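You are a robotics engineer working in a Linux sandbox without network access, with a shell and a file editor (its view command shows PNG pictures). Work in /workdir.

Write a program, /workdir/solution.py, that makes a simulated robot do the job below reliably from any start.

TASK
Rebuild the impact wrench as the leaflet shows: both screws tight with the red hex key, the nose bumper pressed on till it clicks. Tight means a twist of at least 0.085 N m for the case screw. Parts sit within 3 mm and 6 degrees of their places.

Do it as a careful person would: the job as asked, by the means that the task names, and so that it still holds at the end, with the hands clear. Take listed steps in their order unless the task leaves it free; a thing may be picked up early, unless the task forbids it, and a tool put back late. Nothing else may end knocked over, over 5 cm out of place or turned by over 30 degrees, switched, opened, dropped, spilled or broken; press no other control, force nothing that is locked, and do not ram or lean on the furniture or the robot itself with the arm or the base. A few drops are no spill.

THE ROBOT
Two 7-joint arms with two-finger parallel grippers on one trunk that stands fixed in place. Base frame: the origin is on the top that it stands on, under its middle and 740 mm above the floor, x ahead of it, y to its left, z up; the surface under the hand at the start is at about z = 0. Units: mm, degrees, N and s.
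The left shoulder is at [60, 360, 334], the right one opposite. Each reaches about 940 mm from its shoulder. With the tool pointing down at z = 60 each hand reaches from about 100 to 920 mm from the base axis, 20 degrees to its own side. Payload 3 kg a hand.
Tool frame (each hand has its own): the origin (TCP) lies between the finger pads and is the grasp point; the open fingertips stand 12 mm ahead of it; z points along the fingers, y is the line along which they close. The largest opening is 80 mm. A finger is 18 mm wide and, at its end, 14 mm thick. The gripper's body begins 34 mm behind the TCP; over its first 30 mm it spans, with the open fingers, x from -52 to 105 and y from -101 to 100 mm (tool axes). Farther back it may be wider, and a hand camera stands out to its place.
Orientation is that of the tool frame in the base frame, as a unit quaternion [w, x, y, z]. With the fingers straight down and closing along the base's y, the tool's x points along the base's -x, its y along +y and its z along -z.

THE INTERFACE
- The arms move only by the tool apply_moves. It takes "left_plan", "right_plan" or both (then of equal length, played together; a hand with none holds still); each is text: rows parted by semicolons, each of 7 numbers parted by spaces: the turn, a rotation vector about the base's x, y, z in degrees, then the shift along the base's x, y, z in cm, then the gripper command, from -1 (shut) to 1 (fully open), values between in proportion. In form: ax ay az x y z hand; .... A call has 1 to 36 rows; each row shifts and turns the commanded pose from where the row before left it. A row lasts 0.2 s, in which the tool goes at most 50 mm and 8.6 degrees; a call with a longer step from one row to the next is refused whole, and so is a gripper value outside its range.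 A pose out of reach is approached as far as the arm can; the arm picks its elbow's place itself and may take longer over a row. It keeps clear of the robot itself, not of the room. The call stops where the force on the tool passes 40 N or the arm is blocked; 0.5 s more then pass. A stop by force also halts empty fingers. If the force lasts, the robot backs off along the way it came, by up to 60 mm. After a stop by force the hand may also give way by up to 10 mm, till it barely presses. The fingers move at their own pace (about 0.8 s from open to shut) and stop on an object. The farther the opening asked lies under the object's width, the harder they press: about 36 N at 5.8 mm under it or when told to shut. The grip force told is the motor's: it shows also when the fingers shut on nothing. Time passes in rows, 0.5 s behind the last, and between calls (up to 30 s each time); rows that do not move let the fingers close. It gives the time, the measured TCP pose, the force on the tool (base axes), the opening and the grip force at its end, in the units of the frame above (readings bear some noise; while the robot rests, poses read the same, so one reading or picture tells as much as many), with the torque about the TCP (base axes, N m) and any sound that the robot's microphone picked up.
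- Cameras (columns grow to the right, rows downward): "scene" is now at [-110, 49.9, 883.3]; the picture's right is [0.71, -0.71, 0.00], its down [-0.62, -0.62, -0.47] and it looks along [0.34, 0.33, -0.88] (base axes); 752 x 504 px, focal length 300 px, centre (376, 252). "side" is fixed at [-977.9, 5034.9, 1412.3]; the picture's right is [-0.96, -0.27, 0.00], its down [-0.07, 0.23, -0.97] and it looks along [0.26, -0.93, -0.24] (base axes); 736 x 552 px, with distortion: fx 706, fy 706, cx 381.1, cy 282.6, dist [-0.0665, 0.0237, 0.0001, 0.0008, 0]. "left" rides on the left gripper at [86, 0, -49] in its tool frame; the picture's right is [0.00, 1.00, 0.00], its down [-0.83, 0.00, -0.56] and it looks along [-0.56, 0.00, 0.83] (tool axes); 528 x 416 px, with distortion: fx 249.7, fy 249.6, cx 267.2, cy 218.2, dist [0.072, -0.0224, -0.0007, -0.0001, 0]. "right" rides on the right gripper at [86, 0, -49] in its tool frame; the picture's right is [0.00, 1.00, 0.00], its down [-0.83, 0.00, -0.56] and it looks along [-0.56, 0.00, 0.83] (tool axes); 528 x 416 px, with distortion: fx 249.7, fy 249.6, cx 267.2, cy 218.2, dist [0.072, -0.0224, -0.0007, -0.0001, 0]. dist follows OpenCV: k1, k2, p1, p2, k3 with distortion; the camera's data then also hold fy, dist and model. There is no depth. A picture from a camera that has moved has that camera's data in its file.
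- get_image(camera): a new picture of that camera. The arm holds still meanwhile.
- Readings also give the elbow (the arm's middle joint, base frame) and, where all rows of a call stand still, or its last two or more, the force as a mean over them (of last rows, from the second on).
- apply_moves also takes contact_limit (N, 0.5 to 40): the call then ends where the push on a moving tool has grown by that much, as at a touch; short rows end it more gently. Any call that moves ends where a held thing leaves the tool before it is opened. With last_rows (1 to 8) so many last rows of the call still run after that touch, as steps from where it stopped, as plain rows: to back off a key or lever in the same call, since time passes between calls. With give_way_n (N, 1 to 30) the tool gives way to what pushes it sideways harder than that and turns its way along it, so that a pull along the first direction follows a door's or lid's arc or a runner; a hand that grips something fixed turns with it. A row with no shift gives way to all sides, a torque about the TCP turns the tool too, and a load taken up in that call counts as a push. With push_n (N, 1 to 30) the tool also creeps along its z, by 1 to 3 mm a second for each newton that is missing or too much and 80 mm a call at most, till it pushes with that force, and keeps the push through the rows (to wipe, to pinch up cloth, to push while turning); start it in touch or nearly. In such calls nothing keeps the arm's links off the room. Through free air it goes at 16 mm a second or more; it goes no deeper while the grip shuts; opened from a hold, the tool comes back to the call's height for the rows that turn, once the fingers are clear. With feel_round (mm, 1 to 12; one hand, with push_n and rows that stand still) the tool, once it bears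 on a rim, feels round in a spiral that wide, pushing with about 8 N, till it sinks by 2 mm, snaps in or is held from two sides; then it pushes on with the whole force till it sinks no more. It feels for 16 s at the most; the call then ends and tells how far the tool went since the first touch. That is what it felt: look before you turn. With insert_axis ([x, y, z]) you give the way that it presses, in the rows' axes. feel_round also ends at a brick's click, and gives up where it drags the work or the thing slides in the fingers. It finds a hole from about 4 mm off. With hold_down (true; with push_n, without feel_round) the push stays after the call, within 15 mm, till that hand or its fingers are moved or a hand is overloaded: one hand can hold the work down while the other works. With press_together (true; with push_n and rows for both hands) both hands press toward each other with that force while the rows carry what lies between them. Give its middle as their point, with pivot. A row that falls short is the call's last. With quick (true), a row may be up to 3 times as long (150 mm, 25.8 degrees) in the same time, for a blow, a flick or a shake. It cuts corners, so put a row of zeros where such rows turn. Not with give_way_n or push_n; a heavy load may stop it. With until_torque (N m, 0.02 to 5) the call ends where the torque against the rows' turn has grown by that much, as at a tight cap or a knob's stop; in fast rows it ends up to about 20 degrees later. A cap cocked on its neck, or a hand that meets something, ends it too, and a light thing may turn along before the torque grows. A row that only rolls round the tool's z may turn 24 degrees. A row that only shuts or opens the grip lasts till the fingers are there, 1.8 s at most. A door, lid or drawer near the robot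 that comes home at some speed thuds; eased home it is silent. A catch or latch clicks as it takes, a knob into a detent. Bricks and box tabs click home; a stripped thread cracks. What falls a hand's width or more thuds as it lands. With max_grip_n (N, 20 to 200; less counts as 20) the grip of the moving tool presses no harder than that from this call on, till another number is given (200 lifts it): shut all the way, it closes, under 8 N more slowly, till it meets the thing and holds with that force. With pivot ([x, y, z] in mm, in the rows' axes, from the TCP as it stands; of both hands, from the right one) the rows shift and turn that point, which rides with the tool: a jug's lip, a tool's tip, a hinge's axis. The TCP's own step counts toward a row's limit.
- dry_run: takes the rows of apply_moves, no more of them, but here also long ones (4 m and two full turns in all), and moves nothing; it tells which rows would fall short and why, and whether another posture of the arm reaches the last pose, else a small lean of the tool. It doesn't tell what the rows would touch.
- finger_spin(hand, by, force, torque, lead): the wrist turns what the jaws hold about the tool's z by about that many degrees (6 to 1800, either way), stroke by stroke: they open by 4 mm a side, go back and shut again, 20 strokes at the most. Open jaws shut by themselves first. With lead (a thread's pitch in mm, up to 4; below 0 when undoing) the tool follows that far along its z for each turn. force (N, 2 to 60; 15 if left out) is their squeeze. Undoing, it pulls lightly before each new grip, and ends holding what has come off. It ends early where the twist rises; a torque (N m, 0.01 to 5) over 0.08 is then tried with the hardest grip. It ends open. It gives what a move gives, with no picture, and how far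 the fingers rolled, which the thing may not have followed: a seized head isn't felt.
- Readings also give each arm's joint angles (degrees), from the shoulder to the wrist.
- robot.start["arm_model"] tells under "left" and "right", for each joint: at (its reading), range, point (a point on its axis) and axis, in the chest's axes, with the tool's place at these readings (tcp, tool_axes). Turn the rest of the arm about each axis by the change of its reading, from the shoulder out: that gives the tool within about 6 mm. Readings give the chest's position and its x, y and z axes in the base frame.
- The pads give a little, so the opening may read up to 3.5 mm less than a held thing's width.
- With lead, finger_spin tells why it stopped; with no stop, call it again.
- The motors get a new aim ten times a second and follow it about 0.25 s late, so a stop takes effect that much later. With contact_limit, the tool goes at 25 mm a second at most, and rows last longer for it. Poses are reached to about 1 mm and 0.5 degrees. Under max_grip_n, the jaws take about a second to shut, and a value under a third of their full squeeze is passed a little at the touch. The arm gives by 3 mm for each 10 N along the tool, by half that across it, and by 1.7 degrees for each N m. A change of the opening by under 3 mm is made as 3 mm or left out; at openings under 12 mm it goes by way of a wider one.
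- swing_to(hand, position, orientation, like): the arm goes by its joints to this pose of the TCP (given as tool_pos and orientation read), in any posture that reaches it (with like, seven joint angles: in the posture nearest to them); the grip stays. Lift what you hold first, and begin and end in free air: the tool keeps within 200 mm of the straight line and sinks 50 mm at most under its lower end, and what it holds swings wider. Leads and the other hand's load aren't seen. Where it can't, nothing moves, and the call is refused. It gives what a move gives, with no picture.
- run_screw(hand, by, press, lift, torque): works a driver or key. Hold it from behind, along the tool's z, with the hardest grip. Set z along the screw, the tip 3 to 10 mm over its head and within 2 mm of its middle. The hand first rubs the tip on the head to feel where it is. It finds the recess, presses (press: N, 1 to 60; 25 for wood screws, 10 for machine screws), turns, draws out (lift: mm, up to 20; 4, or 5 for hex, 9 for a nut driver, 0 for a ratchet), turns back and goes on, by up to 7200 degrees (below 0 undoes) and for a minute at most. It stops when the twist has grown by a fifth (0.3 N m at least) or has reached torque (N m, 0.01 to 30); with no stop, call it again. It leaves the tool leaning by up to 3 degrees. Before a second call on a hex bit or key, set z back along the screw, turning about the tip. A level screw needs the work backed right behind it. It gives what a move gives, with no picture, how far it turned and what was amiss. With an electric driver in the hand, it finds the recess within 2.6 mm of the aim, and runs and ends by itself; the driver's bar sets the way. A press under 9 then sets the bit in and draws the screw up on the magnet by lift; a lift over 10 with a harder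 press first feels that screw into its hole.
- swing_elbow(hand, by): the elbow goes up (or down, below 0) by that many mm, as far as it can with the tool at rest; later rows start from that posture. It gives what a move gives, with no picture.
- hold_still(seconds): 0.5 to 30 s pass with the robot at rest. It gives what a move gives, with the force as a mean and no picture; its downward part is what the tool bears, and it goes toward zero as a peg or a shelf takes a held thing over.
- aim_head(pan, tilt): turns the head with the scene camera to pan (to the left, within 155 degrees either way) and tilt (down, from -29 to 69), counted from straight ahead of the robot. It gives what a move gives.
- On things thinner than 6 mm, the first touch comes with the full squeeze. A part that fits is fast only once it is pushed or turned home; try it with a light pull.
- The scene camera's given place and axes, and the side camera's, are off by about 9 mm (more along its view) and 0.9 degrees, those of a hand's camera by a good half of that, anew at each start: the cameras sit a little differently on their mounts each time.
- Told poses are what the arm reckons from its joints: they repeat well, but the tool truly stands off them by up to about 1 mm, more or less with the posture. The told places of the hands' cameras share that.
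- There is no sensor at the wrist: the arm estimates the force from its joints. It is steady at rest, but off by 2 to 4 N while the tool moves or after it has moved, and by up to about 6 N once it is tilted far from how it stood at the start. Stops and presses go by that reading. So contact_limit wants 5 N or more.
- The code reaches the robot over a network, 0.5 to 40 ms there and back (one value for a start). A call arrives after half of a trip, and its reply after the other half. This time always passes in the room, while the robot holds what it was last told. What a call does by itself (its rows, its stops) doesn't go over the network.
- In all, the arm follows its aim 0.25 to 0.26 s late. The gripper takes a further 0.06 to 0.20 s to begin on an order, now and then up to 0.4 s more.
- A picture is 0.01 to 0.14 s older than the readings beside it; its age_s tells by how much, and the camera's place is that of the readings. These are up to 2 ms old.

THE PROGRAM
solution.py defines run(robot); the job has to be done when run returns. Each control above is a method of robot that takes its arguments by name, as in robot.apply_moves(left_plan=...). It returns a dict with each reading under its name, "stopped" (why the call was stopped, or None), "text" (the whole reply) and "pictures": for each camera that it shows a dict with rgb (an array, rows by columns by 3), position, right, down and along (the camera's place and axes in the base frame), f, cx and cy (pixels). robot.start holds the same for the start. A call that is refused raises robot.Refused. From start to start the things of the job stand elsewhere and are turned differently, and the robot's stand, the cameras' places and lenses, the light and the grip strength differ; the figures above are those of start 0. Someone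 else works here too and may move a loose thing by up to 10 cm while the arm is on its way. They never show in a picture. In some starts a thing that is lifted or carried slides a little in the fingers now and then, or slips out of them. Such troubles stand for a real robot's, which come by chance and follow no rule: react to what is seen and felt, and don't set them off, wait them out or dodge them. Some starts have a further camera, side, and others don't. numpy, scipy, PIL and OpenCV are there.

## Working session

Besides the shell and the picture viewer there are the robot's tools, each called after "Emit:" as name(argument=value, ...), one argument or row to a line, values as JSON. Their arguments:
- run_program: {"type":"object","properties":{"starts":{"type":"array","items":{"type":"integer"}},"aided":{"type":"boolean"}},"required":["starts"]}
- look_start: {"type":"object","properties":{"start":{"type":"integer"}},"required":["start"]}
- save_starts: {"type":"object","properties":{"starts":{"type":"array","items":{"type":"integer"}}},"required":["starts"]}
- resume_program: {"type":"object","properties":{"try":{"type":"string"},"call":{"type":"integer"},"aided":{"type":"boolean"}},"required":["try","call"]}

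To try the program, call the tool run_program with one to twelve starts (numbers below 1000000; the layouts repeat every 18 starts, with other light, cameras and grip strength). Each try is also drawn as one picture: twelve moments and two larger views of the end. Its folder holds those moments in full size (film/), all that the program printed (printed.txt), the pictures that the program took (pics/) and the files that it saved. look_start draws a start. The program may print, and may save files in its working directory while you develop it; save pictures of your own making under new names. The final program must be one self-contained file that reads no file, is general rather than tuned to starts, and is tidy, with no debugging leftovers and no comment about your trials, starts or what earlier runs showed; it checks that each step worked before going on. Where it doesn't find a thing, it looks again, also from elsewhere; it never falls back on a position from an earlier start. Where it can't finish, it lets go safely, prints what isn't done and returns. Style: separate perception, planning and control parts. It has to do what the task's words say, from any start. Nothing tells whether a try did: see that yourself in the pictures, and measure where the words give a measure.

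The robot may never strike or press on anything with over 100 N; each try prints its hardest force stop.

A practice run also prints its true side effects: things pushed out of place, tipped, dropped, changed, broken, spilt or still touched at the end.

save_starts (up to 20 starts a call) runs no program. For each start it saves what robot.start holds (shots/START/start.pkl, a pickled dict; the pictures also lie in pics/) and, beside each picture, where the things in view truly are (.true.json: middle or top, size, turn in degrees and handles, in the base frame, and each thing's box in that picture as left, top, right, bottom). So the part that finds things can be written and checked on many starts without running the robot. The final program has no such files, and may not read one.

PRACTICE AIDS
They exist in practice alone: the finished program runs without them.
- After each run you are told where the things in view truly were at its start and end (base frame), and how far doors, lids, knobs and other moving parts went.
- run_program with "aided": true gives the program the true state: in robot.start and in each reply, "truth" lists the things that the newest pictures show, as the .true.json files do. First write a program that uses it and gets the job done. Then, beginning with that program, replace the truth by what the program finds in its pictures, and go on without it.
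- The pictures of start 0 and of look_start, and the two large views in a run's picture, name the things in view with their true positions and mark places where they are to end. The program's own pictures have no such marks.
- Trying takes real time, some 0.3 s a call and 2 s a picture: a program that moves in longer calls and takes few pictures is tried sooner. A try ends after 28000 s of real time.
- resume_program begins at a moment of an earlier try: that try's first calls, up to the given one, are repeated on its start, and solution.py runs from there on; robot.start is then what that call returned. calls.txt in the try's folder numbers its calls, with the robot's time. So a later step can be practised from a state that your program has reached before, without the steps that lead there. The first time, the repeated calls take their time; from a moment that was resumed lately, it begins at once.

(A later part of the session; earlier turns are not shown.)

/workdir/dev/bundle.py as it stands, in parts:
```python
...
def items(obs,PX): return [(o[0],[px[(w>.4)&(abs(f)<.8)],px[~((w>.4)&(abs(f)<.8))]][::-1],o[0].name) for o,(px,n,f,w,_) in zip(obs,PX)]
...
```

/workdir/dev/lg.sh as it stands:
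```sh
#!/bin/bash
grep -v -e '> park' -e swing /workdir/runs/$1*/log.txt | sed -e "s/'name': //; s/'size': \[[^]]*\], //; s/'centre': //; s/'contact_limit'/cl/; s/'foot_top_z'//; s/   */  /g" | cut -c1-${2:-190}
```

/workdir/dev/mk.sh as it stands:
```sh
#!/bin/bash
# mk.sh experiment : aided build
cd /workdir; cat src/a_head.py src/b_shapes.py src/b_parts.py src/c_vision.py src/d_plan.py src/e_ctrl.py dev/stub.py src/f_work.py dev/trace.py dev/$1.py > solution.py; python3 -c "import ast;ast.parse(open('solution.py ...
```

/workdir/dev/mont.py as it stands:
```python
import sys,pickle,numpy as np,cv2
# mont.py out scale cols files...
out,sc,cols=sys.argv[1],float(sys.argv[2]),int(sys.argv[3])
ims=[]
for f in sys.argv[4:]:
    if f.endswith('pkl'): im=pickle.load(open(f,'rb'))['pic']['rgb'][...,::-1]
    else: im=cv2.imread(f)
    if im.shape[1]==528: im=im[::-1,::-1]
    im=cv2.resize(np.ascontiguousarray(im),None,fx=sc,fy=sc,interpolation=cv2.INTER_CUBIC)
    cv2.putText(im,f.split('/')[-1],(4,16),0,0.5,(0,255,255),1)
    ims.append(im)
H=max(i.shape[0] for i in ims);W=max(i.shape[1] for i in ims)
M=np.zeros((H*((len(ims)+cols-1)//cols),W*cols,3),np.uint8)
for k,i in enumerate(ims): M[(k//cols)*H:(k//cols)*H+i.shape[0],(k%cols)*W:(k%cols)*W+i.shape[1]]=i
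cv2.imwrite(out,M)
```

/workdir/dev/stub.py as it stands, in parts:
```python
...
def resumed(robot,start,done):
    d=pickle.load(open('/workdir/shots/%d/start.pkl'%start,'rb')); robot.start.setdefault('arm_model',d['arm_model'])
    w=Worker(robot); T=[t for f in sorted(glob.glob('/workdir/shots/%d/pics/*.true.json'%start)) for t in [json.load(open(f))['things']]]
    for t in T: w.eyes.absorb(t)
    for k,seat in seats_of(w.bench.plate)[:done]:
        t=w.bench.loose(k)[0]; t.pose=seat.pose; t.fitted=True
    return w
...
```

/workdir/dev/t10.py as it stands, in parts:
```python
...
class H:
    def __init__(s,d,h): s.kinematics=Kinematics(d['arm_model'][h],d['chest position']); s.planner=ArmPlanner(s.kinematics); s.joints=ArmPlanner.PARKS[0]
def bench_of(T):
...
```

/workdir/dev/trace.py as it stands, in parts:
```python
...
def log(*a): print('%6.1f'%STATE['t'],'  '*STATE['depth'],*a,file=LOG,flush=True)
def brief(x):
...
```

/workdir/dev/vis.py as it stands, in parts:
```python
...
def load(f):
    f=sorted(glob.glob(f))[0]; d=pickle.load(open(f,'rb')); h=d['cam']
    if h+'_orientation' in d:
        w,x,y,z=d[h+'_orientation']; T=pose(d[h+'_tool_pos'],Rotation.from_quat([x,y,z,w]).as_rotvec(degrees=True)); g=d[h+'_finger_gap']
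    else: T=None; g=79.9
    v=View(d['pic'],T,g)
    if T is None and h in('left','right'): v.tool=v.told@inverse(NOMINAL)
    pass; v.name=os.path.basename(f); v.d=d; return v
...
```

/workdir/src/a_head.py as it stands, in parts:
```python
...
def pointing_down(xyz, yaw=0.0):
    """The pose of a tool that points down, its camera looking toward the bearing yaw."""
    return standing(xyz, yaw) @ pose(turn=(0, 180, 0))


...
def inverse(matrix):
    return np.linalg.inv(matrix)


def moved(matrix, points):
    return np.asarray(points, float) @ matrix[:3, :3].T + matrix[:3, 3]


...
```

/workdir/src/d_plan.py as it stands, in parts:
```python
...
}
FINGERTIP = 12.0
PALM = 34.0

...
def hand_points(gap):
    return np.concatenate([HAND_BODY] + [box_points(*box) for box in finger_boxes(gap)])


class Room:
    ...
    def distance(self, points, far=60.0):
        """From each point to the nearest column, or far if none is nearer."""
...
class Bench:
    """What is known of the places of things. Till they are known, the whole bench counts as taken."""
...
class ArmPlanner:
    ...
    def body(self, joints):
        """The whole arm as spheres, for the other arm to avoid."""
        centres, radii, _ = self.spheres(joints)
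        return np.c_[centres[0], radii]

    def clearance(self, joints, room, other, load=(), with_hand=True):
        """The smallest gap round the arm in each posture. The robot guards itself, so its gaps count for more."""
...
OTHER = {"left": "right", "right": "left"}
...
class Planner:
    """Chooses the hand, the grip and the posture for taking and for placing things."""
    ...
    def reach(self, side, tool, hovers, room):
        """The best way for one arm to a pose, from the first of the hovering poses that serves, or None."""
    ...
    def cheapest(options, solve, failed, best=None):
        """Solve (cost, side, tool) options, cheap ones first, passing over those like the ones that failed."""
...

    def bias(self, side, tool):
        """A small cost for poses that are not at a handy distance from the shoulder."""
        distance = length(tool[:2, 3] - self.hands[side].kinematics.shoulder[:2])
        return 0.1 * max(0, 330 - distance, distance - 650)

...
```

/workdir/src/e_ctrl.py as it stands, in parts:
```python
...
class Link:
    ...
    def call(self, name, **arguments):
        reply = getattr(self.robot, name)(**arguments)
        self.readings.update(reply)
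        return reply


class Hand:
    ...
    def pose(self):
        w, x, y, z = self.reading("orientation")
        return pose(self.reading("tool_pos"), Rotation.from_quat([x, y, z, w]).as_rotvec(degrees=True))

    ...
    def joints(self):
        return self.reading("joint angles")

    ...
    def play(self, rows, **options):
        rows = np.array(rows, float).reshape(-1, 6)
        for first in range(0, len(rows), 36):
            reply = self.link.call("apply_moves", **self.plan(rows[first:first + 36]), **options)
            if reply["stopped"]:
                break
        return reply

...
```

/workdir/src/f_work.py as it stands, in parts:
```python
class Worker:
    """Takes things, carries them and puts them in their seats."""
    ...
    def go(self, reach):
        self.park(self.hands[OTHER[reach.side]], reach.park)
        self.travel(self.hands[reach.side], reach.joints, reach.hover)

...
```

```bash
cd /workdir && cat > dev/e13.py <<'EOF'
def run(robot):
    w=resumed(robot,2,12); h=w.hands['left']; h.opening=0
    for n in (0,5,10,15,20,25,30):
        r=h.play(np.zeros((6,6)),**(dict(push_n=n) if n else {})); T=w.link.call('get_image',camera='left')['truth']
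        print(n,h.pose[:3,3],{k:v for k,v in r.items() if not k.startswith(('left_','right','chest','head','text','truth','pic'))},[t['foot_top_z'] for t in T if 'bump' in t['name']])
EOF
dev/mk.sh e13
```

```text
(no output)
```

Emit:
resume_program(
  try="017_start2",
  call=446,
  aided=true,
)

```text
start 2: the program ran to its end; ended at 793 s after 14 calls; force stops 0; side effects: wrench case is still touched; wrench bumper is still touched; picture: runs/020_start2/film.png
truly, at the start (base frame, mm): planet gear middle [488.0, 207.0, 5.0], turned 170.0 degrees; planet gear middle [204.0, -68.0, 5.0], turned -76.0 degrees; planet gear middle [524.0, 251.0, 5.0], turned -5.0 degrees; ring gear spindle middle [336.0, 144.0, 34.0], turned -145.0 degrees; spring seat middle [157.0, 127.0, 6.0], turned 157.0 degrees; hammer spring middle [102.0, 217.0, 11.0], turned -16.0 degrees; striking hammer middle [296.0, 279.0, 13.0], turned 177.0 degrees; square drive anvil middle [506.0, 84.0, 25.0], turned 147.0 degrees; thrust washer middle [290.0, -125.0, 14.0], turned -90.0 degrees; hammer case middle [379.0, -139.0, 46.0], turned -172.0 degrees; case screw middle [225.0, -185.0, 40.0], turned -90.0 degrees; case screw middle [225.0, -235.0, 40.0], turned -90.0 degrees; nose bumper middle [349.0, -284.0, 6.0], turned -13.0 degrees; leaflet middle [648.0, -86.0, 133.0], turned -91.0 degrees; red hex key middle [225.0, -310.0, 62.0], turned 0.0 degrees
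truly, at the end (base frame, mm): square drive anvil middle [285.0, 0.0, 155.0], turned 90.0 degrees; hammer case middle [285.0, 0.0, 116.0], turned 90.0 degrees; case screw middle [285.0, -41.0, 100.0], turned 80.0 degrees; nose bumper middle [285.0, 0.0, 154.0], turned -88.0 degrees; red hex key middle [224.0, -310.0, 62.0], turned 0.0 degrees; leaflet middle [648.0, -86.0, 133.0], turned -91.0 degrees
0 [284.9   0.7 168.4] {'stopped': None, 'time': 782.9, "left joints allow a turn about the tool's z of": [20.0, -300.0]} [[153.0, 169.0]]
5 [284.9   0.5 164.3] {'stopped': None, 'time': 784.6, "left joints allow a turn about the tool's z of": [20.0, -300.0]} [[148.0, 165.0]]
10 [284.9   0.5 163.5] {'stopped': None, 'time': 786.3, "left joints allow a turn about the tool's z of": [20.0, -300.0]} [[148.0, 164.0]]
15 [284.5   0.6 161.9] {'stopped': None, 'time': 788.1, "left joints allow a turn about the tool's z of": [20.0, -300.0], 'heard': 'snap'} [[148.0, 161.0]]
20 [284.5   0.6 161.9] {'stopped': None, 'time': 789.8, "left joints allow a turn about the tool's z of": [20.0, -300.0]} [[148.0, 161.0]]
25 [284.7   0.4 161.3] {'stopped': None, 'time': 791.5, "left joints allow a turn about the tool's z of": [20.0, -300.0]} [[148.0, 161.0]]
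30 [285.    0.3 160.2] {'stopped': None, 'time': 793.2, "left joints allow a turn about the tool's z of": [20.0, -300.0]} [[148.0, 161.0]]
```

```bash
cd /workdir && python3 - <<'EOF'
s=open('src/d_plan.py').read()
s=s.replace('''    def bias(self, side, tool):''','''    def looking(self, side, point, distance, slant=0.0, bearings=range(0, 360, 30), failed=()):
        """How to have a hand's camera look at a point from a distance, slant off the vertical, or None."""
        room, options = self.bench.room(self.hands[side].held), []
        for bearing in bearings:
            camera = pointing_down(point, bearing) @ pose(turn=(0, -slant, 0)) @ pose((0, 0, -distance), (0, 0, 90))
            tool = camera @ inverse(MOUNT)
            if room.distance(moved(tool, hand_points(80))).min() > 35:
                options.append((0, side, tool))

        def solve(_, tool):
            found = self.reach(side, tool, [tool], room)
            if found and self.hands[side].planner.clearance(found.joints, room, self.idle_body(found)) > 25:
                return found
            return None

        return self.cheapest(options, solve, failed)

    def idle_body(self, reach):
        return self.hands[OTHER[reach.side]].planner.body(reach.park)

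    def bias(self, side, tool):''')
s=s.replace('FINGERTIP = 12.0\n','MOUNT = pose((86, 0, -49.5), (0, -34.23, 0)) @ pose(turn=(0, 0, 90))\nFINGERTIP = 12.0\n')
open('src/d_plan.py','w').write(s)
EOF
cat > dev/e14.py <<'EOF'
VIEWS=[('left',400,400),('left',390,100),('left',190,-60),('left',270,-330),('right',400,-280),('right',380,-20),('right',180,150),('right',280,400)]
def run(robot):
    w=Worker(robot)
    for side,x,y in VIEWS:
        r=w.planner.looking(side,(x,y,0),340); log(brief(r))
        if r is None: print('none',x,y); continue
        try: w.go(r)
        except Trouble as e: print(e); continue
        STATE['tag']='survey'; w.link.call('get_image',camera=side)
EOF
dev/mk.sh e14; cat > /tmp/t.py <<'EOF'
__name__='x'; exec(open('/workdir/dev/t10.py').read())
np.set_printoptions(precision=2); print(MOUNT)
d=pickle.load(open('/workdir/shots/2/start.pkl','rb')); P=Planner({h:H(d,h) for h in OTHER},Bench())
for side,x,y in [('left',400,400),('left',390,100),('left',190,-60),('left',270,-330),('right',400,-280),('right',380,-20),('right',180,150),('right',280,400)]:
    r=P.looking(side,(x,y,0),340); print(r and (r.cost.round(),r.joints.round(),(r.tool@MOUNT)[:3,2:].T.ravel(),r.tool[:3,3]))
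    if r: P.hands[side].joints=r.joints
EOF
python3 /tmp/t.py
```

```text
[[  0.    -0.83  -0.56  86.  ]
 [  1.     0.     0.     0.  ]
 [  0.    -0.56   0.83 -49.5 ]
 [  0.     0.     0.     1.  ]]Traceback (most recent call last):
  File "/tmp/t.py", line 5, in <module>
    r=P.looking(side,(x,y,0),340); print(r and (r.cost.round(),r.joints.round(),(r.tool@MOUNT)[:3,2:].T.ravel(),r.tool[:3,3]))
  File "<string>", line 476, in looking
AttributeError: 'H' object has no attribute 'held'
```

```bash
cd /workdir && sed -i 's/s.joints=ArmPlanner.PARKS\[0\]$/s.joints=ArmPlanner.PARKS[0]; s.held=None/' dev/t10.py && python3 /tmp/t.py | tail -8
```

```text
(np.float64(9.0), array([ 12.,  -4.,  -8., 135., -15.,  81., -19.]), array([  0.,  -0.,  -1., 400., 400., 340.]), array([437.46, 378.37, 250.7 ]))
(np.float64(6.0), array([ 20.,   8.,   9., 120.,  15.,  83.,  23.]), array([  0.,   0.,  -1., 390., 100., 340.]), array([433.26, 100.  , 250.7 ]))
(np.float64(7.0), array([ 87.,   9.,  -2., 119., -19.,  82., -28.]), array([ -0.,  -0.,  -1., 190., -60., 340.]), array([168.37, -97.46, 250.7 ]))
(np.float64(11.0), array([62., 34., -0., 86., 39., 65., 74.]), array([   0.,    0.,   -1.,  270., -330.,  340.]), array([ 307.46, -308.37,  250.7 ]))
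(np.float64(19.0), array([  0.,  -4.,   0., 135.,  17.,  80.,  23.]), array([   0.,   -0.,   -1.,  400., -280.,  340.]), array([ 437.46, -301.63,  250.7 ]))
(np.float64(13.0), array([ 40.,  19.,   2., 104.,   6.,  91.,  11.]), array([  0.,   0.,  -1., 380., -20., 340.]), array([417.46,   1.63, 250.7 ]))
(np.float64(13.0), array([74., 29., -2., 88.,  8., 97., 11.]), array([  0.,   0.,  -1., 180., 150., 340.]), array([201.63, 187.46, 250.7 ]))
(np.float64(19.0), array([60., 49.,  6., 61., 32., 71., 83.]), array([  0.,  -0.,  -1., 280., 400., 340.]), array([317.46, 378.37, 250.7 ]))
```

Emit:
run_program(
  starts=[18,19,21,22,23,24,25,26,27],
  aided=true,
)

```text
start 18: the program ran to its end; ended at 37 s after 25 calls; force stops 0; side effects: none; picture: runs/021_start18/film.png
truly, at the start (base frame, mm): planet gear middle [369.0, 388.0, 5.0], turned -153.0 degrees; planet gear middle [140.0, 166.0, 5.0], turned -161.0 degrees; ring gear spindle middle [432.0, 508.0, 34.0], turned -16.0 degrees; spring seat middle [292.0, 497.0, 6.0], turned 2.0 degrees; hammer spring middle [356.0, 245.0, 11.0], turned -99.0 degrees; striking hammer middle [270.0, 278.0, 13.0], turned 108.0 degrees; square drive anvil middle [142.0, 467.0, 25.0], turned 94.0 degrees; thrust washer middle [290.0, 25.0, 14.0], turned -90.0 degrees; hammer case middle [382.0, 14.0, 46.0], turned -49.0 degrees; nose bumper middle [327.0, -100.0, 6.0], turned 65.0 degrees; leaflet middle [609.0, 209.0, 133.0], turned -97.0 degrees; red hex key middle [225.0, -160.0, 62.0], turned 0.0 degrees
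truly, at the end (base frame, mm): planet gear middle [369.0, 388.0, 5.0], turned -153.0 degrees; planet gear middle [140.0, 166.0, 5.0], turned -161.0 degrees; planet gear middle [236.0, 452.0, 5.0], turned -137.0 degrees; ring gear spindle middle [432.0, 508.0, 34.0], turned -16.0 degrees; spring seat middle [292.0, 497.0, 6.0], turned 2.0 degrees; hammer spring middle [356.0, 245.0, 11.0], turned -99.0 degrees; striking hammer middle [270.0, 278.0, 13.0], turned 108.0 degrees; square drive anvil middle [142.0, 467.0, 25.0], turned 94.0 degrees; thrust washer middle [290.0, 25.0, 14.0], turned -90.0 degrees; hammer case middle [382.0, 14.0, 46.0], turned -49.0 degrees; case screw middle [225.0, -35.0, 40.0], turned -90.0 degrees; case screw middle [225.0, -85.0, 40.0], turned -90.0 degrees; nose bumper middle [327.0, -100.0, 6.0], turned 65.0 degrees; leaflet middle [609.0, 209.0, 133.0], turned -97.0 degrees

start 19: the program ran to its end; ended at 36 s after 25 calls; force stops 0; side effects: none; picture: runs/021_start19/film.png
truly, at the start (base frame, mm): planet gear middle [466.0, 53.0, 5.0], turned -98.0 degrees; ring gear spindle middle [253.0, 35.0, 34.0], turned 1.0 degrees; spring seat middle [264.0, 208.0, 6.0], turned -27.0 degrees; hammer spring middle [167.0, 54.0, 11.0], turned 23.0 degrees; striking hammer middle [394.0, -226.0, 13.0], turned 168.0 degrees; square drive anvil middle [428.0, 115.0, 25.0], turned -31.0 degrees; thrust washer middle [290.0, -225.0, 14.0], turned -90.0 degrees; hammer case middle [117.0, -171.0, 46.0], turned 116.0 degrees; nose bumper middle [376.0, -333.0, 6.0], turned -123.0 degrees; red hex key middle [225.0, -410.0, 62.0], turned 0.0 degrees; leaflet middle [669.0, -145.0, 133.0], turned -85.0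 degrees
truly, at the end (base frame, mm): planet gear middle [342.0, 285.0, 5.0], turned -98.0 degrees; planet gear middle [319.0, 37.0, 5.0], turned -115.0 degrees; ring gear spindle middle [253.0, 35.0, 34.0], turned 1.0 degrees; spring seat middle [264.0, 208.0, 6.0], turned -27.0 degrees; hammer spring middle [167.0, 54.0, 11.0], turned 23.0 degrees; striking hammer middle [394.0, -226.0, 13.0], turned 168.0 degrees; square drive anvil middle [428.0, 115.0, 25.0], turned -31.0 degrees; thrust washer middle [290.0, -225.0, 14.0], turned -90.0 degrees; hammer case middle [117.0, -171.0, 46.0], turned 116.0 degrees; case screw middle [225.0, -285.0, 40.0], turned -90.0 degrees; case screw middle [225.0, -335.0, 40.0], turned -90.0 degrees; nose bumper middle [376.0, -333.0, 6.0], turned -123.0 degrees; cross plate middle [235.0, 1044.0, 29.0], turned -90.0 degrees; cross plate middle [235.0, 1088.0, 29.0], turned -90.0 degrees; cross plate middle [235.0, 1132.0, 29.0], turned -90.0 degrees; cross plate middle [235.0, 1176.0, 29.0], turned -90.0 degrees

start 21: the program ran to its end; ended at 38 s after 25 calls; force stops 0; side effects: none; picture: runs/021_start21/film.png
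truly, at the start (base frame, mm): planet gear middle [178.0, -97.0, 5.0], turned 59.0 degrees; planet gear middle [249.0, 314.0, 5.0], turned -80.0 degrees; ring gear spindle middle [277.0, 156.0, 34.0], turned -15.0 degrees; spring seat middle [455.0, 249.0, 6.0], turned -81.0 degrees; hammer spring middle [357.0, 87.0, 11.0], turned -61.0 degrees; striking hammer middle [128.0, 69.0, 13.0], turned 69.0 degrees; square drive anvil middle [383.0, 146.0, 25.0], turned -81.0 degrees; thrust washer middle [290.0, -125.0, 14.0], turned -90.0 degrees; hammer case middle [428.0, -174.0, 46.0], turned 30.0 degrees; case screw middle [225.0, -185.0, 40.0], turned -90.0 degrees; case screw middle [225.0, -235.0, 40.0], turned -90.0 degrees; nose bumper middle [380.0, -304.0, 6.0], turned 151.0 degrees; leaflet middle [639.0, 85.0, 133.0], turned -92.0 degrees; red hex key middle [225.0, -310.0, 62.0], turned 0.0 degrees
truly, at the end (base frame, mm): planet gear middle [439.0, 302.0, 5.0], turned 36.0 degrees; planet gear middle [178.0, -97.0, 5.0], turned 59.0 degrees; planet gear middle [249.0, 314.0, 5.0], turned -80.0 degrees; ring gear spindle middle [277.0, 156.0, 34.0], turned -15.0 degrees; spring seat middle [455.0, 249.0, 6.0], turned -81.0 degrees; hammer spring middle [357.0, 87.0, 11.0], turned -61.0 degrees; striking hammer middle [128.0, 69.0, 13.0], turned 69.0 degrees; square drive anvil middle [383.0, 146.0, 25.0], turned -81.0 degrees; thrust washer middle [290.0, -125.0, 14.0], turned -90.0 degrees; hammer case middle [428.0, -174.0, 46.0], turned 30.0 degrees; case screw middle [225.0, -185.0, 40.0], turned -90.0 degrees; case screw middle [225.0, -235.0, 40.0], turned -90.0 degrees; nose bumper middle [380.0, -304.0, 6.0], turned 151.0 degrees

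start 22: the program ran to its end; ended at 36 s after 25 calls; force stops 0; side effects: none; picture: runs/021_start22/film.png
truly, at the start (base frame, mm): planet gear middle [342.0, -67.0, 5.0], turned -78.0 degrees; planet gear middle [375.0, 253.0, 5.0], turned -38.0 degrees; ring gear spindle middle [180.0, 171.0, 34.0], turned 32.0 degrees; spring seat middle [395.0, 355.0, 6.0], turned 111.0 degrees; hammer spring middle [207.0, 336.0, 11.0], turned 138.0 degrees; striking hammer middle [295.0, 260.0, 13.0], turned -59.0 degrees; square drive anvil middle [457.0, 284.0, 25.0], turned 90.0 degrees; thrust washer middle [290.0, -25.0, 14.0], turned -90.0 degrees; hammer case middle [404.0, -173.0, 46.0], turned -146.0 degrees; nose bumper middle [416.0, -25.0, 6.0], turned -149.0 degrees; leaflet middle [609.0, 131.0, 133.0], turned -89.0 degrees; red hex key middle [225.0, -210.0, 62.0], turned 0.0 degrees
truly, at the end (base frame, mm): planet gear middle [342.0, -67.0, 5.0], turned -78.0 degrees; planet gear middle [267.0, 423.0, 5.0], turned 43.0 degrees; planet gear middle [375.0, 253.0, 5.0], turned -38.0 degrees; ring gear spindle middle [180.0, 171.0, 34.0], turned 32.0 degrees; spring seat middle [395.0, 355.0, 6.0], turned 111.0 degrees; hammer spring middle [207.0, 336.0, 11.0], turned 138.0 degrees; striking hammer middle [295.0, 260.0, 13.0], turned -59.0 degrees; square drive anvil middle [457.0, 284.0, 25.0], turned 90.0 degrees; thrust washer middle [290.0, -25.0, 14.0], turned -90.0 degrees; hammer case middle [404.0, -173.0, 46.0], turned -146.0 degrees; case screw middle [225.0, -85.0, 40.0], turned -90.0 degrees; case screw middle [225.0, -135.0, 40.0], turned -90.0 degrees; nose bumper middle [416.0, -25.0, 6.0], turned -149.0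 degrees; leaflet middle [609.0, 131.0, 133.0], turned -89.0 degrees

start 23: the program ran to its end; ended at 35 s after 25 calls; force stops 0; side effects: none; picture: runs/021_start23/film.png
truly, at the start (base frame, mm): planet gear middle [347.0, -264.0, 5.0], turned -118.0 degrees; planet gear middle [230.0, 17.0, 5.0], turned -164.0 degrees; planet gear middle [322.0, 64.0, 5.0], turned -132.0 degrees; ring gear spindle middle [387.0, 24.0, 34.0], turned 171.0 degrees; spring seat middle [164.0, -22.0, 6.0], turned -73.0 degrees; hammer spring middle [171.0, 251.0, 11.0], turned 80.0 degrees; striking hammer middle [179.0, 139.0, 13.0], turned -146.0 degrees; square drive anvil middle [411.0, 96.0, 25.0], turned 143.0 degrees; thrust washer middle [290.0, -225.0, 14.0], turned -90.0 degrees; hammer case middle [419.0, -265.0, 46.0], turned 82.0 degrees; case screw middle [225.0, -285.0, 40.0], turned -90.0 degrees; case screw middle [225.0, -335.0, 40.0], turned -90.0 degrees; nose bumper middle [100.0, -226.0, 6.0], turned 10.0 degrees; red hex key middle [225.0, -410.0, 62.0], turned 0.0 degrees; leaflet middle [657.0, -159.0, 133.0], turned -96.0 degrees
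truly, at the end (base frame, mm): planet gear middle [347.0, -264.0, 5.0], turned -118.0 degrees; planet gear middle [230.0, 17.0, 5.0], turned -164.0 degrees; planet gear middle [322.0, 64.0, 5.0], turned -132.0 degrees; ring gear spindle middle [387.0, 24.0, 34.0], turned 171.0 degrees; spring seat middle [164.0, -22.0, 6.0], turned -73.0 degrees; hammer spring middle [171.0, 251.0, 11.0], turned 80.0 degrees; striking hammer middle [179.0, 139.0, 13.0], turned -146.0 degrees; square drive anvil middle [411.0, 96.0, 25.0], turned 143.0 degrees; thrust washer middle [290.0, -225.0, 14.0], turned -90.0 degrees; hammer case middle [419.0, -265.0, 46.0], turned 82.0 degrees; case screw middle [225.0, -285.0, 40.0], turned -90.0 degrees; case screw middle [225.0, -335.0, 40.0], turned -90.0 degrees; nose bumper middle [100.0, -226.0, 6.0], turned 10.0 degrees; cross plate middle [235.0, 1044.0, 29.0], turned -90.0 degrees

start 24: the program ran to its end; ended at 38 s after 25 calls; force stops 0; side effects: none; picture: runs/021_start24/film.png
truly, at the start (base frame, mm): planet gear middle [169.0, -58.0, 5.0], turned -123.0 degrees; planet gear middle [261.0, 235.0, 5.0], turned -21.0 degrees; planet gear middle [367.0, -90.0, 5.0], turned -95.0 degrees; ring gear spindle middle [112.0, -11.0, 34.0], turned -176.0 degrees; spring seat middle [277.0, 176.0, 6.0], turned -145.0 degrees; hammer spring middle [137.0, 122.0, 11.0], turned -83.0 degrees; striking hammer middle [433.0, 150.0, 13.0], turned -147.0 degrees; square drive anvil middle [239.0, 377.0, 25.0], turned -111.0 degrees; thrust washer middle [290.0, -125.0, 14.0], turned -90.0 degrees; hammer case middle [79.0, -158.0, 46.0], turned -163.0 degrees; case screw middle [225.0, -185.0, 40.0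], turned -90.0 degrees; case screw middle [225.0, -235.0, 40.0], turned -90.0 degrees; nose bumper middle [391.0, -225.0, 6.0], turned 94.0 degrees; leaflet middle [624.0, -55.0, 133.0], turned -87.0 degrees; red hex key middle [225.0, -310.0, 62.0], turned 0.0 degrees
truly, at the end (base frame, mm): planet gear middle [169.0, -58.0, 5.0], turned -123.0 degrees; planet gear middle [261.0, 235.0, 5.0], turned -21.0 degrees; planet gear middle [367.0, -90.0, 5.0], turned -95.0 degrees; ring gear spindle middle [112.0, -11.0, 34.0], turned -176.0 degrees; spring seat middle [277.0, 176.0, 6.0], turned -145.0 degrees; hammer spring middle [137.0, 122.0, 11.0], turned -83.0 degrees; striking hammer middle [433.0, 150.0, 13.0], turned -147.0 degrees; square drive anvil middle [239.0, 377.0, 25.0], turned -111.0 degrees; thrust washer middle [290.0, -125.0, 14.0], turned -90.0 degrees; hammer case middle [79.0, -158.0, 46.0], turned -163.0 degrees; case screw middle [225.0, -185.0, 40.0], turned -90.0 degrees; case screw middle [225.0, -235.0, 40.0], turned -90.0 degrees; nose bumper middle [391.0, -225.0, 6.0], turned 94.0 degrees; cross plate middle [235.0, 1144.0, 29.0], turned -90.0 degrees; cross plate middle [235.0, 1188.0, 29.0], turned -90.0 degrees; cross plate middle [235.0, 1232.0, 29.0], turned -90.0 degrees

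start 25: the program ran to its end; ended at 37 s after 25 calls; force stops 0; side effects: none; picture: runs/021_start25/film.png
truly, at the start (base frame, mm): planet gear middle [332.0, 85.0, 5.0], turned -131.0 degrees; planet gear middle [296.0, 196.0, 5.0], turned -128.0 degrees; planet gear middle [212.0, 237.0, 5.0], turned -139.0 degrees; ring gear spindle middle [165.0, -89.0, 34.0], turned -102.0 degrees; spring seat middle [120.0, 70.0, 6.0], turned -105.0 degrees; hammer spring middle [533.0, 204.0, 11.0], turned 138.0 degrees; striking hammer middle [89.0, 198.0, 13.0], turned 148.0 degrees; square drive anvil middle [413.0, 236.0, 25.0], turned -128.0 degrees; thrust washer middle [290.0, -125.0, 14.0], turned -90.0 degrees; hammer case middle [429.0, -130.0, 46.0], turned -117.0 degrees; case screw middle [225.0, -185.0, 40.0], turned -90.0 degrees; nose bumper middle [340.0, -304.0, 6.0], turned -8.0 degrees; leaflet middle [644.0, -57.0, 133.0], turned -88.0 degrees; red hex key middle [225.0, -310.0, 62.0], turned 0.0 degrees
truly, at the end (base frame, mm): planet gear middle [332.0, 85.0, 5.0], turned -131.0 degrees; planet gear middle [296.0, 196.0, 5.0], turned -128.0 degrees; planet gear middle [212.0, 237.0, 5.0], turned -139.0 degrees; ring gear spindle middle [165.0, -89.0, 34.0], turned -102.0 degrees; spring seat middle [120.0, 70.0, 6.0], turned -105.0 degrees; hammer spring middle [533.0, 204.0, 11.0], turned 138.0 degrees; striking hammer middle [89.0, 198.0, 13.0], turned 148.0 degrees; square drive anvil middle [413.0, 236.0, 25.0], turned -128.0 degrees; thrust washer middle [290.0, -125.0, 14.0], turned -90.0 degrees; hammer case middle [429.0, -130.0, 46.0], turned -117.0 degrees; case screw middle [225.0, -185.0, 40.0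], turned -90.0 degrees; case screw middle [225.0, -235.0, 40.0], turned -90.0 degrees; nose bumper middle [340.0, -304.0, 6.0], turned -8.0 degrees; cross plate middle [235.0, 1144.0, 29.0], turned -90.0 degrees; cross plate middle [235.0, 1188.0, 29.0], turned -90.0 degrees; cross plate middle [235.0, 1232.0, 29.0], turned -90.0 degrees

start 26: the program ran to its end; ended at 35 s after 25 calls; force stops 0; side effects: none; picture: runs/021_start26/film.png
truly, at the start (base frame, mm): planet gear middle [176.0, 59.0, 5.0], turned 53.0 degrees; planet gear middle [495.0, 120.0, 5.0], turned 45.0 degrees; planet gear middle [476.0, 302.0, 5.0], turned -18.0 degrees; ring gear spindle middle [186.0, 226.0, 34.0], turned -31.0 degrees; spring seat middle [264.0, 419.0, 6.0], turned 125.0 degrees; hammer spring middle [204.0, 333.0, 11.0], turned -144.0 degrees; striking hammer middle [379.0, 12.0, 13.0], turned -32.0 degrees; square drive anvil middle [185.0, 137.0, 25.0], turned 66.0 degrees; thrust washer middle [290.0, -25.0, 14.0], turned -90.0 degrees; hammer case middle [408.0, -295.0, 46.0], turned -101.0 degrees; case screw middle [225.0, -85.0, 40.0], turned -90.0 degrees; case screw middle [225.0, -135.0, 40.0], turned -90.0 degrees; nose bumper middle [387.0, -74.0, 6.0], turned -161.0 degrees; leaflet middle [653.0, -22.0, 133.0], turned -98.0 degrees; red hex key middle [225.0, -210.0, 62.0], turned 0.0 degrees
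truly, at the end (base frame, mm): planet gear middle [176.0, 59.0, 5.0], turned 53.0 degrees; planet gear middle [495.0, 120.0, 5.0], turned 45.0 degrees; planet gear middle [476.0, 302.0, 5.0], turned -18.0 degrees; ring gear spindle middle [186.0, 226.0, 34.0], turned -31.0 degrees; spring seat middle [264.0, 419.0, 6.0], turned 125.0 degrees; hammer spring middle [204.0, 333.0, 11.0], turned -144.0 degrees; striking hammer middle [379.0, 12.0, 13.0], turned -32.0 degrees; square drive anvil middle [185.0, 137.0, 25.0], turned 66.0 degrees; thrust washer middle [290.0, -25.0, 14.0], turned -90.0 degrees; hammer case middle [408.0, -295.0, 46.0], turned -101.0 degrees; case screw middle [225.0, -85.0, 40.0], turned -90.0 degrees; case screw middle [225.0, -135.0, 40.0], turned -90.0 degrees; nose bumper middle [387.0, -74.0, 6.0], turned -161.0 degrees

start 27: the program ran to its end; ended at 35 s after 24 calls; force stops 0; side effects: none; picture: runs/021_start27/film.png
truly, at the start (base frame, mm): planet gear middle [403.0, 47.0, 5.0], turned -4.0 degrees; planet gear middle [372.0, 221.0, 5.0], turned -35.0 degrees; planet gear middle [491.0, 53.0, 5.0], turned 37.0 degrees; ring gear spindle middle [149.0, -251.0, 34.0], turned -38.0 degrees; spring seat middle [166.0, 53.0, 6.0], turned 146.0 degrees; hammer spring middle [83.0, 73.0, 11.0], turned -110.0 degrees; striking hammer middle [262.0, 212.0, 13.0], turned -115.0 degrees; square drive anvil middle [158.0, 281.0, 25.0], turned 173.0 degrees; thrust washer middle [290.0, -225.0, 14.0], turned -90.0 degrees; hammer case middle [166.0, -116.0, 46.0], turned -122.0 degrees; case screw middle [225.0, -285.0, 40.0], turned -90.0 degrees; case screw middle [225.0, -335.0, 40.0], turned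 -90.0 degrees; nose bumper middle [412.0, -257.0, 6.0], turned 42.0 degrees; red hex key middle [225.0, -410.0, 62.0], turned 0.0 degrees; leaflet middle [663.0, -81.0, 133.0], turned -95.0 degrees
truly, at the end (base frame, mm): planet gear middle [403.0, 47.0, 5.0], turned -4.0 degrees; planet gear middle [372.0, 221.0, 5.0], turned -35.0 degrees; planet gear middle [491.0, 53.0, 5.0], turned 37.0 degrees; ring gear spindle middle [149.0, -251.0, 34.0], turned -38.0 degrees; spring seat middle [166.0, 53.0, 6.0], turned 146.0 degrees; hammer spring middle [83.0, 73.0, 11.0], turned -110.0 degrees; striking hammer middle [262.0, 212.0, 13.0], turned -115.0 degrees; square drive anvil middle [158.0, 281.0, 25.0], turned 173.0 degrees; thrust washer middle [290.0, -225.0, 14.0], turned -90.0 degrees; hammer case middle [166.0, -116.0, 46.0], turned -122.0 degrees; case screw middle [225.0, -285.0, 40.0], turned -90.0 degrees; case screw middle [225.0, -335.0, 40.0], turned -90.0 degrees; nose bumper middle [412.0, -257.0, 6.0], turned 42.0 degrees
```

```bash
cd /workdir; ls -d runs/02*; dev/lg.sh 021 150; python3 dev/mont.py m.png 0.9 4 runs/021*/*.pkl
```

```text
runs/020_start2
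runs/021_start18
runs/021_start19
runs/021_start21
runs/021_start22
runs/021_start23
runs/021_start24
runs/021_start25
runs/021_start26
runs/021_start27
/workdir/runs/021_start18/log.txt:  0.0  Reach(left <437.5 378.4 250.7 y-30.0 t34.2> hover0 c15 q[ 12.  -4.  -8. 135. -15.  81. -19.])
/workdir/runs/021_start18/log.txt:  6.9  Reach(left <433.3 100.0 250.7 y-0.0 t34.2> hover0 c6 q[ 20.  8.  8. 120.  15.  83.  23.])
/workdir/runs/021_start18/log.txt:  8.7  Reach(left <168.4 -97.5 250.7 y-120.0 t34.2> hover0 c6 q[ 87.  9.  -2. 119. -19.  82. -28.])
/workdir/runs/021_start18/log.txt:  11.5  Reach(left <307.5 -308.4 250.7 y30.0 t34.2> hover0 c11 q[62. 34. -0. 86. 39. 65. 74.])
/workdir/runs/021_start18/log.txt:  17.2  Reach(right <437.5 -301.6 250.7 y-30.0 t34.2> hover0 c17 q[  0.  -4.  0. 135.  17.  80.  23.])
/workdir/runs/021_start18/log.txt:  30.0  Reach(right <423.3 -20.0 250.7 y-0.0 t34.2> hover0 c5 q[ 32.  13.  4. 113.  19.  83.  29.])
/workdir/runs/021_start18/log.txt:  32.5  Reach(right <223.3 150.0 250.7 y-0.0 t34.2> hover0 c7 q[ 66.  12.  -3. 116.  32.  73.  47.])
/workdir/runs/021_start18/log.txt:  34.2  Reach(right <317.5 378.4 250.7 y-30.0 t34.2> hover0 c8 q[60. 49.  6. 61. 32. 71. 83.])
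/workdir/runs/021_start19/log.txt:  0.0  Reach(left <437.5 378.4 250.7 y-30.0 t34.2> hover0 c16 q[ 13.  -4.  -8. 135. -15.  81. -19.])
/workdir/runs/021_start19/log.txt:  7.0  Reach(left <433.3 100.0 250.7 y-0.0 t34.2> hover0 c6 q[ 20.  8.  9. 120.  15.  83.  23.])
/workdir/runs/021_start19/log.txt:  8.8  Reach(left <168.4 -97.5 250.7 y-120.0 t34.2> hover0 c6 q[ 87.  9.  -2. 119. -19.  82. -28.])
/workdir/runs/021_start19/log.txt:  11.6  Reach(left <307.5 -308.4 250.7 y30.0 t34.2> hover0 c11 q[62. 34. -0. 86. 38. 65. 74.])
/workdir/runs/021_start19/log.txt:  17.3  Reach(right <437.5 -301.6 250.7 y-30.0 t34.2> hover0 c17 q[  0.  -4.  0. 135.  17.  80.  23.])
/workdir/runs/021_start19/log.txt:  30.2  Reach(right <423.3 -20.0 250.7 y-0.0 t34.2> hover0 c5 q[ 32.  13.  4. 113.  19.  83.  29.])
/workdir/runs/021_start19/log.txt:  31.9  Reach(right <223.3 150.0 250.7 y-0.0 t34.2> hover0 c7 q[ 66.  12.  -3. 116.  32.  73.  47.])
/workdir/runs/021_start19/log.txt:  33.8  Reach(right <317.5 378.4 250.7 y-30.0 t34.2> hover0 c8 q[60. 49.  6. 61. 32. 71. 83.])
/workdir/runs/021_start21/log.txt:  0.0  Reach(left <437.5 378.4 250.7 y-30.0 t34.2> hover0 c15 q[ 13.  -4.  -8. 135. -15.  81. -19.])
/workdir/runs/021_start21/log.txt:  6.7  Reach(left <433.3 100.0 250.7 y-0.0 t34.2> hover0 c6 q[ 20.  8.  9. 120.  15.  83.  23.])
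/workdir/runs/021_start21/log.txt:  8.7  Reach(left <168.4 -97.5 250.7 y-120.0 t34.2> hover0 c7 q[ 87.  9.  -2. 119. -19.  82. -28.])
/workdir/runs/021_start21/log.txt:  11.5  Reach(left <307.5 -308.4 250.7 y30.0 t34.2> hover0 c11 q[62. 34. -0. 86. 38. 65. 74.])
/workdir/runs/021_start21/log.txt:  17.2  Reach(right <437.5 -301.6 250.7 y-30.0 t34.2> hover0 c17 q[  0.  -4.  0. 135.  17.  80.  23.])
/workdir/runs/021_start21/log.txt:  31.0  Reach(right <423.3 -20.0 250.7 y-0.0 t34.2> hover0 c5 q[ 32.  13.  4. 113.  19.  83.  29.])
/workdir/runs/021_start21/log.txt:  33.4  Reach(right <223.3 150.0 250.7 y-0.0 t34.2> hover0 c7 q[ 66.  12.  -3. 116.  32.  73.  47.])
/workdir/runs/021_start21/log.txt:  35.1  Reach(right <317.5 378.4 250.7 y-30.0 t34.2> hover0 c8 q[60. 49.  6. 61. 32. 71. 83.])
/workdir/runs/021_start22/log.txt:  0.0  Reach(left <437.5 378.4 250.7 y-30.0 t34.2> hover0 c15 q[ 12.  -4.  -8. 135. -15.  81. -19.])
/workdir/runs/021_start22/log.txt:  6.6  Reach(left <433.3 100.0 250.7 y-0.0 t34.2> hover0 c6 q[ 20.  8.  8. 120.  15.  83.  23.])
/workdir/runs/021_start22/log.txt:  8.3  Reach(left <168.4 -97.5 250.7 y-120.0 t34.2> hover0 c6 q[ 87.  9.  -2. 119. -19.  82. -28.])
/workdir/runs/021_start22/log.txt:  11.1  Reach(left <307.5 -308.4 250.7 y30.0 t34.2> hover0 c11 q[62. 34. -0. 86. 39. 65. 74.])
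/workdir/runs/021_start22/log.txt:  16.7  Reach(right <437.5 -301.6 250.7 y-30.0 t34.2> hover0 c17 q[  1.  -4.  -0. 135.  17.  80.  23.])
/workdir/runs/021_start22/log.txt:  28.8  Reach(right <423.3 -20.0 250.7 y-0.0 t34.2> hover0 c5 q[ 32.  13.  4. 113.  19.  83.  29.])
/workdir/runs/021_start22/log.txt:  31.1  Reach(right <223.3 150.0 250.7 y-0.0 t34.2> hover0 c7 q[ 65.  12.  -3. 116.  32.  73.  47.])
/workdir/runs/021_start22/log.txt:  33.6  Reach(right <317.5 378.4 250.7 y-30.0 t34.2> hover0 c8 q[60. 49.  6. 61. 32. 71. 83.])
/workdir/runs/021_start23/log.txt:  0.0  Reach(left <437.5 378.4 250.7 y-30.0 t34.2> hover0 c16 q[ 13.  -4.  -8. 134. -15.  81. -19.])
/workdir/runs/021_start23/log.txt:  7.0  Reach(left <433.3 100.0 250.7 y-0.0 t34.2> hover0 c6 q[ 20.  8.  9. 120.  15.  83.  23.])
/workdir/runs/021_start23/log.txt:  8.9  Reach(left <168.4 -97.5 250.7 y-120.0 t34.2> hover0 c6 q[ 86.  9.  -2. 119. -19.  82. -28.])
/workdir/runs/021_start23/log.txt:  11.9  Reach(left <307.5 -308.4 250.7 y30.0 t34.2> hover0 c11 q[62. 34. -0. 86. 38. 65. 74.])
/workdir/runs/021_start23/log.txt:  17.6  Reach(right <437.5 -301.6 250.7 y-30.0 t34.2> hover0 c17 q[  0.  -4.  0. 135.  17.  80.  23.])
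/workdir/runs/021_start23/log.txt:  29.0  Reach(right <423.3 -20.0 250.7 y-0.0 t34.2> hover0 c5 q[ 32.  13.  4. 113.  19.  83.  29.])
/workdir/runs/021_start23/log.txt:  30.8  Reach(right <223.3 150.0 250.7 y-0.0 t34.2> hover0 c7 q[ 66.  12.  -3. 116.  32.  73.  47.])
/workdir/runs/021_start23/log.txt:  32.7  Reach(right <317.5 378.4 250.7 y-30.0 t34.2> hover0 c8 q[60. 49.  6. 61. 32. 71. 83.])
/workdir/runs/021_start24/log.txt:  0.0  Reach(left <437.5 378.4 250.7 y-30.0 t34.2> hover0 c16 q[ 12.  -4.  -8. 135. -15.  81. -19.])
/workdir/runs/021_start24/log.txt:  6.9  Reach(left <433.3 100.0 250.7 y-0.0 t34.2> hover0 c6 q[ 20.  8.  9. 120.  15.  83.  23.])
/workdir/runs/021_start24/log.txt:  9.5  Reach(left <168.4 -97.5 250.7 y-120.0 t34.2> hover0 c6 q[ 87.  9.  -2. 119. -19.  82. -28.])
/workdir/runs/021_start24/log.txt:  12.3  Reach(left <307.5 -308.4 250.7 y30.0 t34.2> hover0 c11 q[62. 34. -0. 86. 38. 65. 74.])
/workdir/runs/021_start24/log.txt:  18.1  Reach(right <437.5 -301.6 250.7 y-30.0 t34.2> hover0 c17 q[  0.  -4.  0. 135.  17.  80.  23.])
/workdir/runs/021_start24/log.txt:  30.5  Reach(right <423.3 -20.0 250.7 y-0.0 t34.2> hover0 c5 q[ 32.  13.  4. 113.  19.  83.  29.])
/workdir/runs/021_start24/log.txt:  33.0  Reach(right <223.3 150.0 250.7 y-0.0 t34.2> hover0 c7 q[ 65.  12.  -3. 116.  32.  73.  47.])
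/workdir/runs/021_start24/log.txt:  34.7  Reach(right <317.5 378.4 250.7 y-30.0 t34.2> hover0 c8 q[60. 49.  6. 61. 32. 71. 83.])
/workdir/runs/021_start25/log.txt:  0.0  Reach(left <437.5 378.4 250.7 y-30.0 t34.2> hover0 c15 q[ 13.  -4.  -8. 135. -15.  81. -19.])
/workdir/runs/021_start25/log.txt:  6.8  Reach(left <433.3 100.0 250.7 y-0.0 t34.2> hover0 c6 q[ 20.  8.  9. 120.  15.  83.  23.])
/workdir/runs/021_start25/log.txt:  8.6  Reach(left <168.4 -97.5 250.7 y-120.0 t34.2> hover0 c7 q[ 87.  9.  -2. 119. -19.  82. -28.])
/workdir/runs/021_start25/log.txt:  11.4  Reach(left <307.5 -308.4 250.7 y30.0 t34.2> hover0 c11 q[62. 34. -0. 86. 38. 65. 74.])
/workdir/runs/021_start25/log.txt:  17.1  Reach(right <437.5 -301.6 250.7 y-30.0 t34.2> hover0 c17 q[  0.  -4.  0. 135.  17.  80.  23.])
/workdir/runs/021_start25/log.txt:  30.7  Reach(right <423.3 -20.0 250.7 y-0.0 t34.2> hover0 c5 q[ 32.  13.  4. 113.  19.  83.  29.])
/workdir/runs/021_start25/log.txt:  32.5  Reach(right <223.3 150.0 250.7 y-0.0 t34.2> hover0 c7 q[ 66.  12.  -3. 116.  32.  73.  47.])
/workdir/runs/021_start25/log.txt:  34.2  Reach(right <317.5 378.4 250.7 y-30.0 t34.2> hover0 c8 q[60. 49.  6. 61. 32. 71. 83.])
/workdir/runs/021_start26/log.txt:  0.0  Reach(left <437.5 378.4 250.7 y-30.0 t34.2> hover0 c15 q[ 12.  -4.  -8. 135. -15.  81. -19.])
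/workdir/runs/021_start26/log.txt:  6.2  Reach(left <433.3 100.0 250.7 y-0.0 t34.2> hover0 c6 q[ 20.  8.  8. 120.  15.  83.  23.])
/workdir/runs/021_start26/log.txt:  8.1  Reach(left <168.4 -97.5 250.7 y-120.0 t34.2> hover0 c7 q[ 87.  9.  -2. 119. -19.  82. -28.])
/workdir/runs/021_start26/log.txt:  10.8  Reach(left <307.5 -308.4 250.7 y30.0 t34.2> hover0 c11 q[62. 34. -0. 86. 39. 65. 74.])
/workdir/runs/021_start26/log.txt:  16.5  Reach(right <437.5 -301.6 250.7 y-30.0 t34.2> hover0 c17 q[  1.  -4.  -0. 135.  17.  80.  23.])
/workdir/runs/021_start26/log.txt:  29.0  Reach(right <423.3 -20.0 250.7 y-0.0 t34.2> hover0 c5 q[ 32.  13.  4. 113.  19.  83.  29.])
/workdir/runs/021_start26/log.txt:  30.8  Reach(right <223.3 150.0 250.7 y-0.0 t34.2> hover0 c7 q[ 66.  12.  -3. 116.  32.  73.  47.])
/workdir/runs/021_start26/log.txt:  32.5  Reach(right <317.5 378.4 250.7 y-30.0 t34.2> hover0 c8 q[60. 49.  6. 61. 32. 71. 83.])
/workdir/runs/021_start27/log.txt:  0.0  Reach(left <437.5 378.4 250.7 y-30.0 t34.2> hover0 c16 q[ 13.  -4.  -8. 135. -15.  81. -19.])
/workdir/runs/021_start27/log.txt:  5.6  Reach(left <433.3 100.0 250.7 y-0.0 t34.2> hover0 c6 q[ 20.  8.  9. 120.  15.  83.  23.])
/workdir/runs/021_start27/log.txt:  7.5  Reach(left <168.4 -97.5 250.7 y-120.0 t34.2> hover0 c6 q[ 87.  9.  -2. 119. -19.  82. -28.])
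/workdir/runs/021_start27/log.txt:  10.3  Reach(left <307.5 -308.4 250.7 y30.0 t34.2> hover0 c11 q[62. 33. -0. 86. 38. 65. 74.])
/workdir/runs/021_start27/log.txt:  16.1  Reach(right <437.5 -301.6 250.7 y-30.0 t34.2> hover0 c17 q[  0.  -4.  0. 135.  17.  80.  23.])
/workdir/runs/021_start27/log.txt:  28.7  Reach(right <423.3 -20.0 250.7 y-0.0 t34.2> hover0 c5 q[ 32.  13.  4. 113.  19.  83.  29.])
/workdir/runs/021_start27/log.txt:  30.5  Reach(right <223.3 150.0 250.7 y-0.0 t34.2> hover0 c7 q[ 66.  12.  -3. 116.  32.  73.  47.])
/workdir/runs/021_start27/log.txt:  32.4  Reach(right <317.5 378.4 250.7 y-30.0 t34.2> hover0 c8 q[60. 49.  6. 61. 32. 71. 83.])
```

View /workdir/m.png

```text
read_image /workdir/m.png failed: ret.returncode=1, ret.stderr=b'convert: the picture is 1900x6732 pixels; each side may be at most 4096\n'
```

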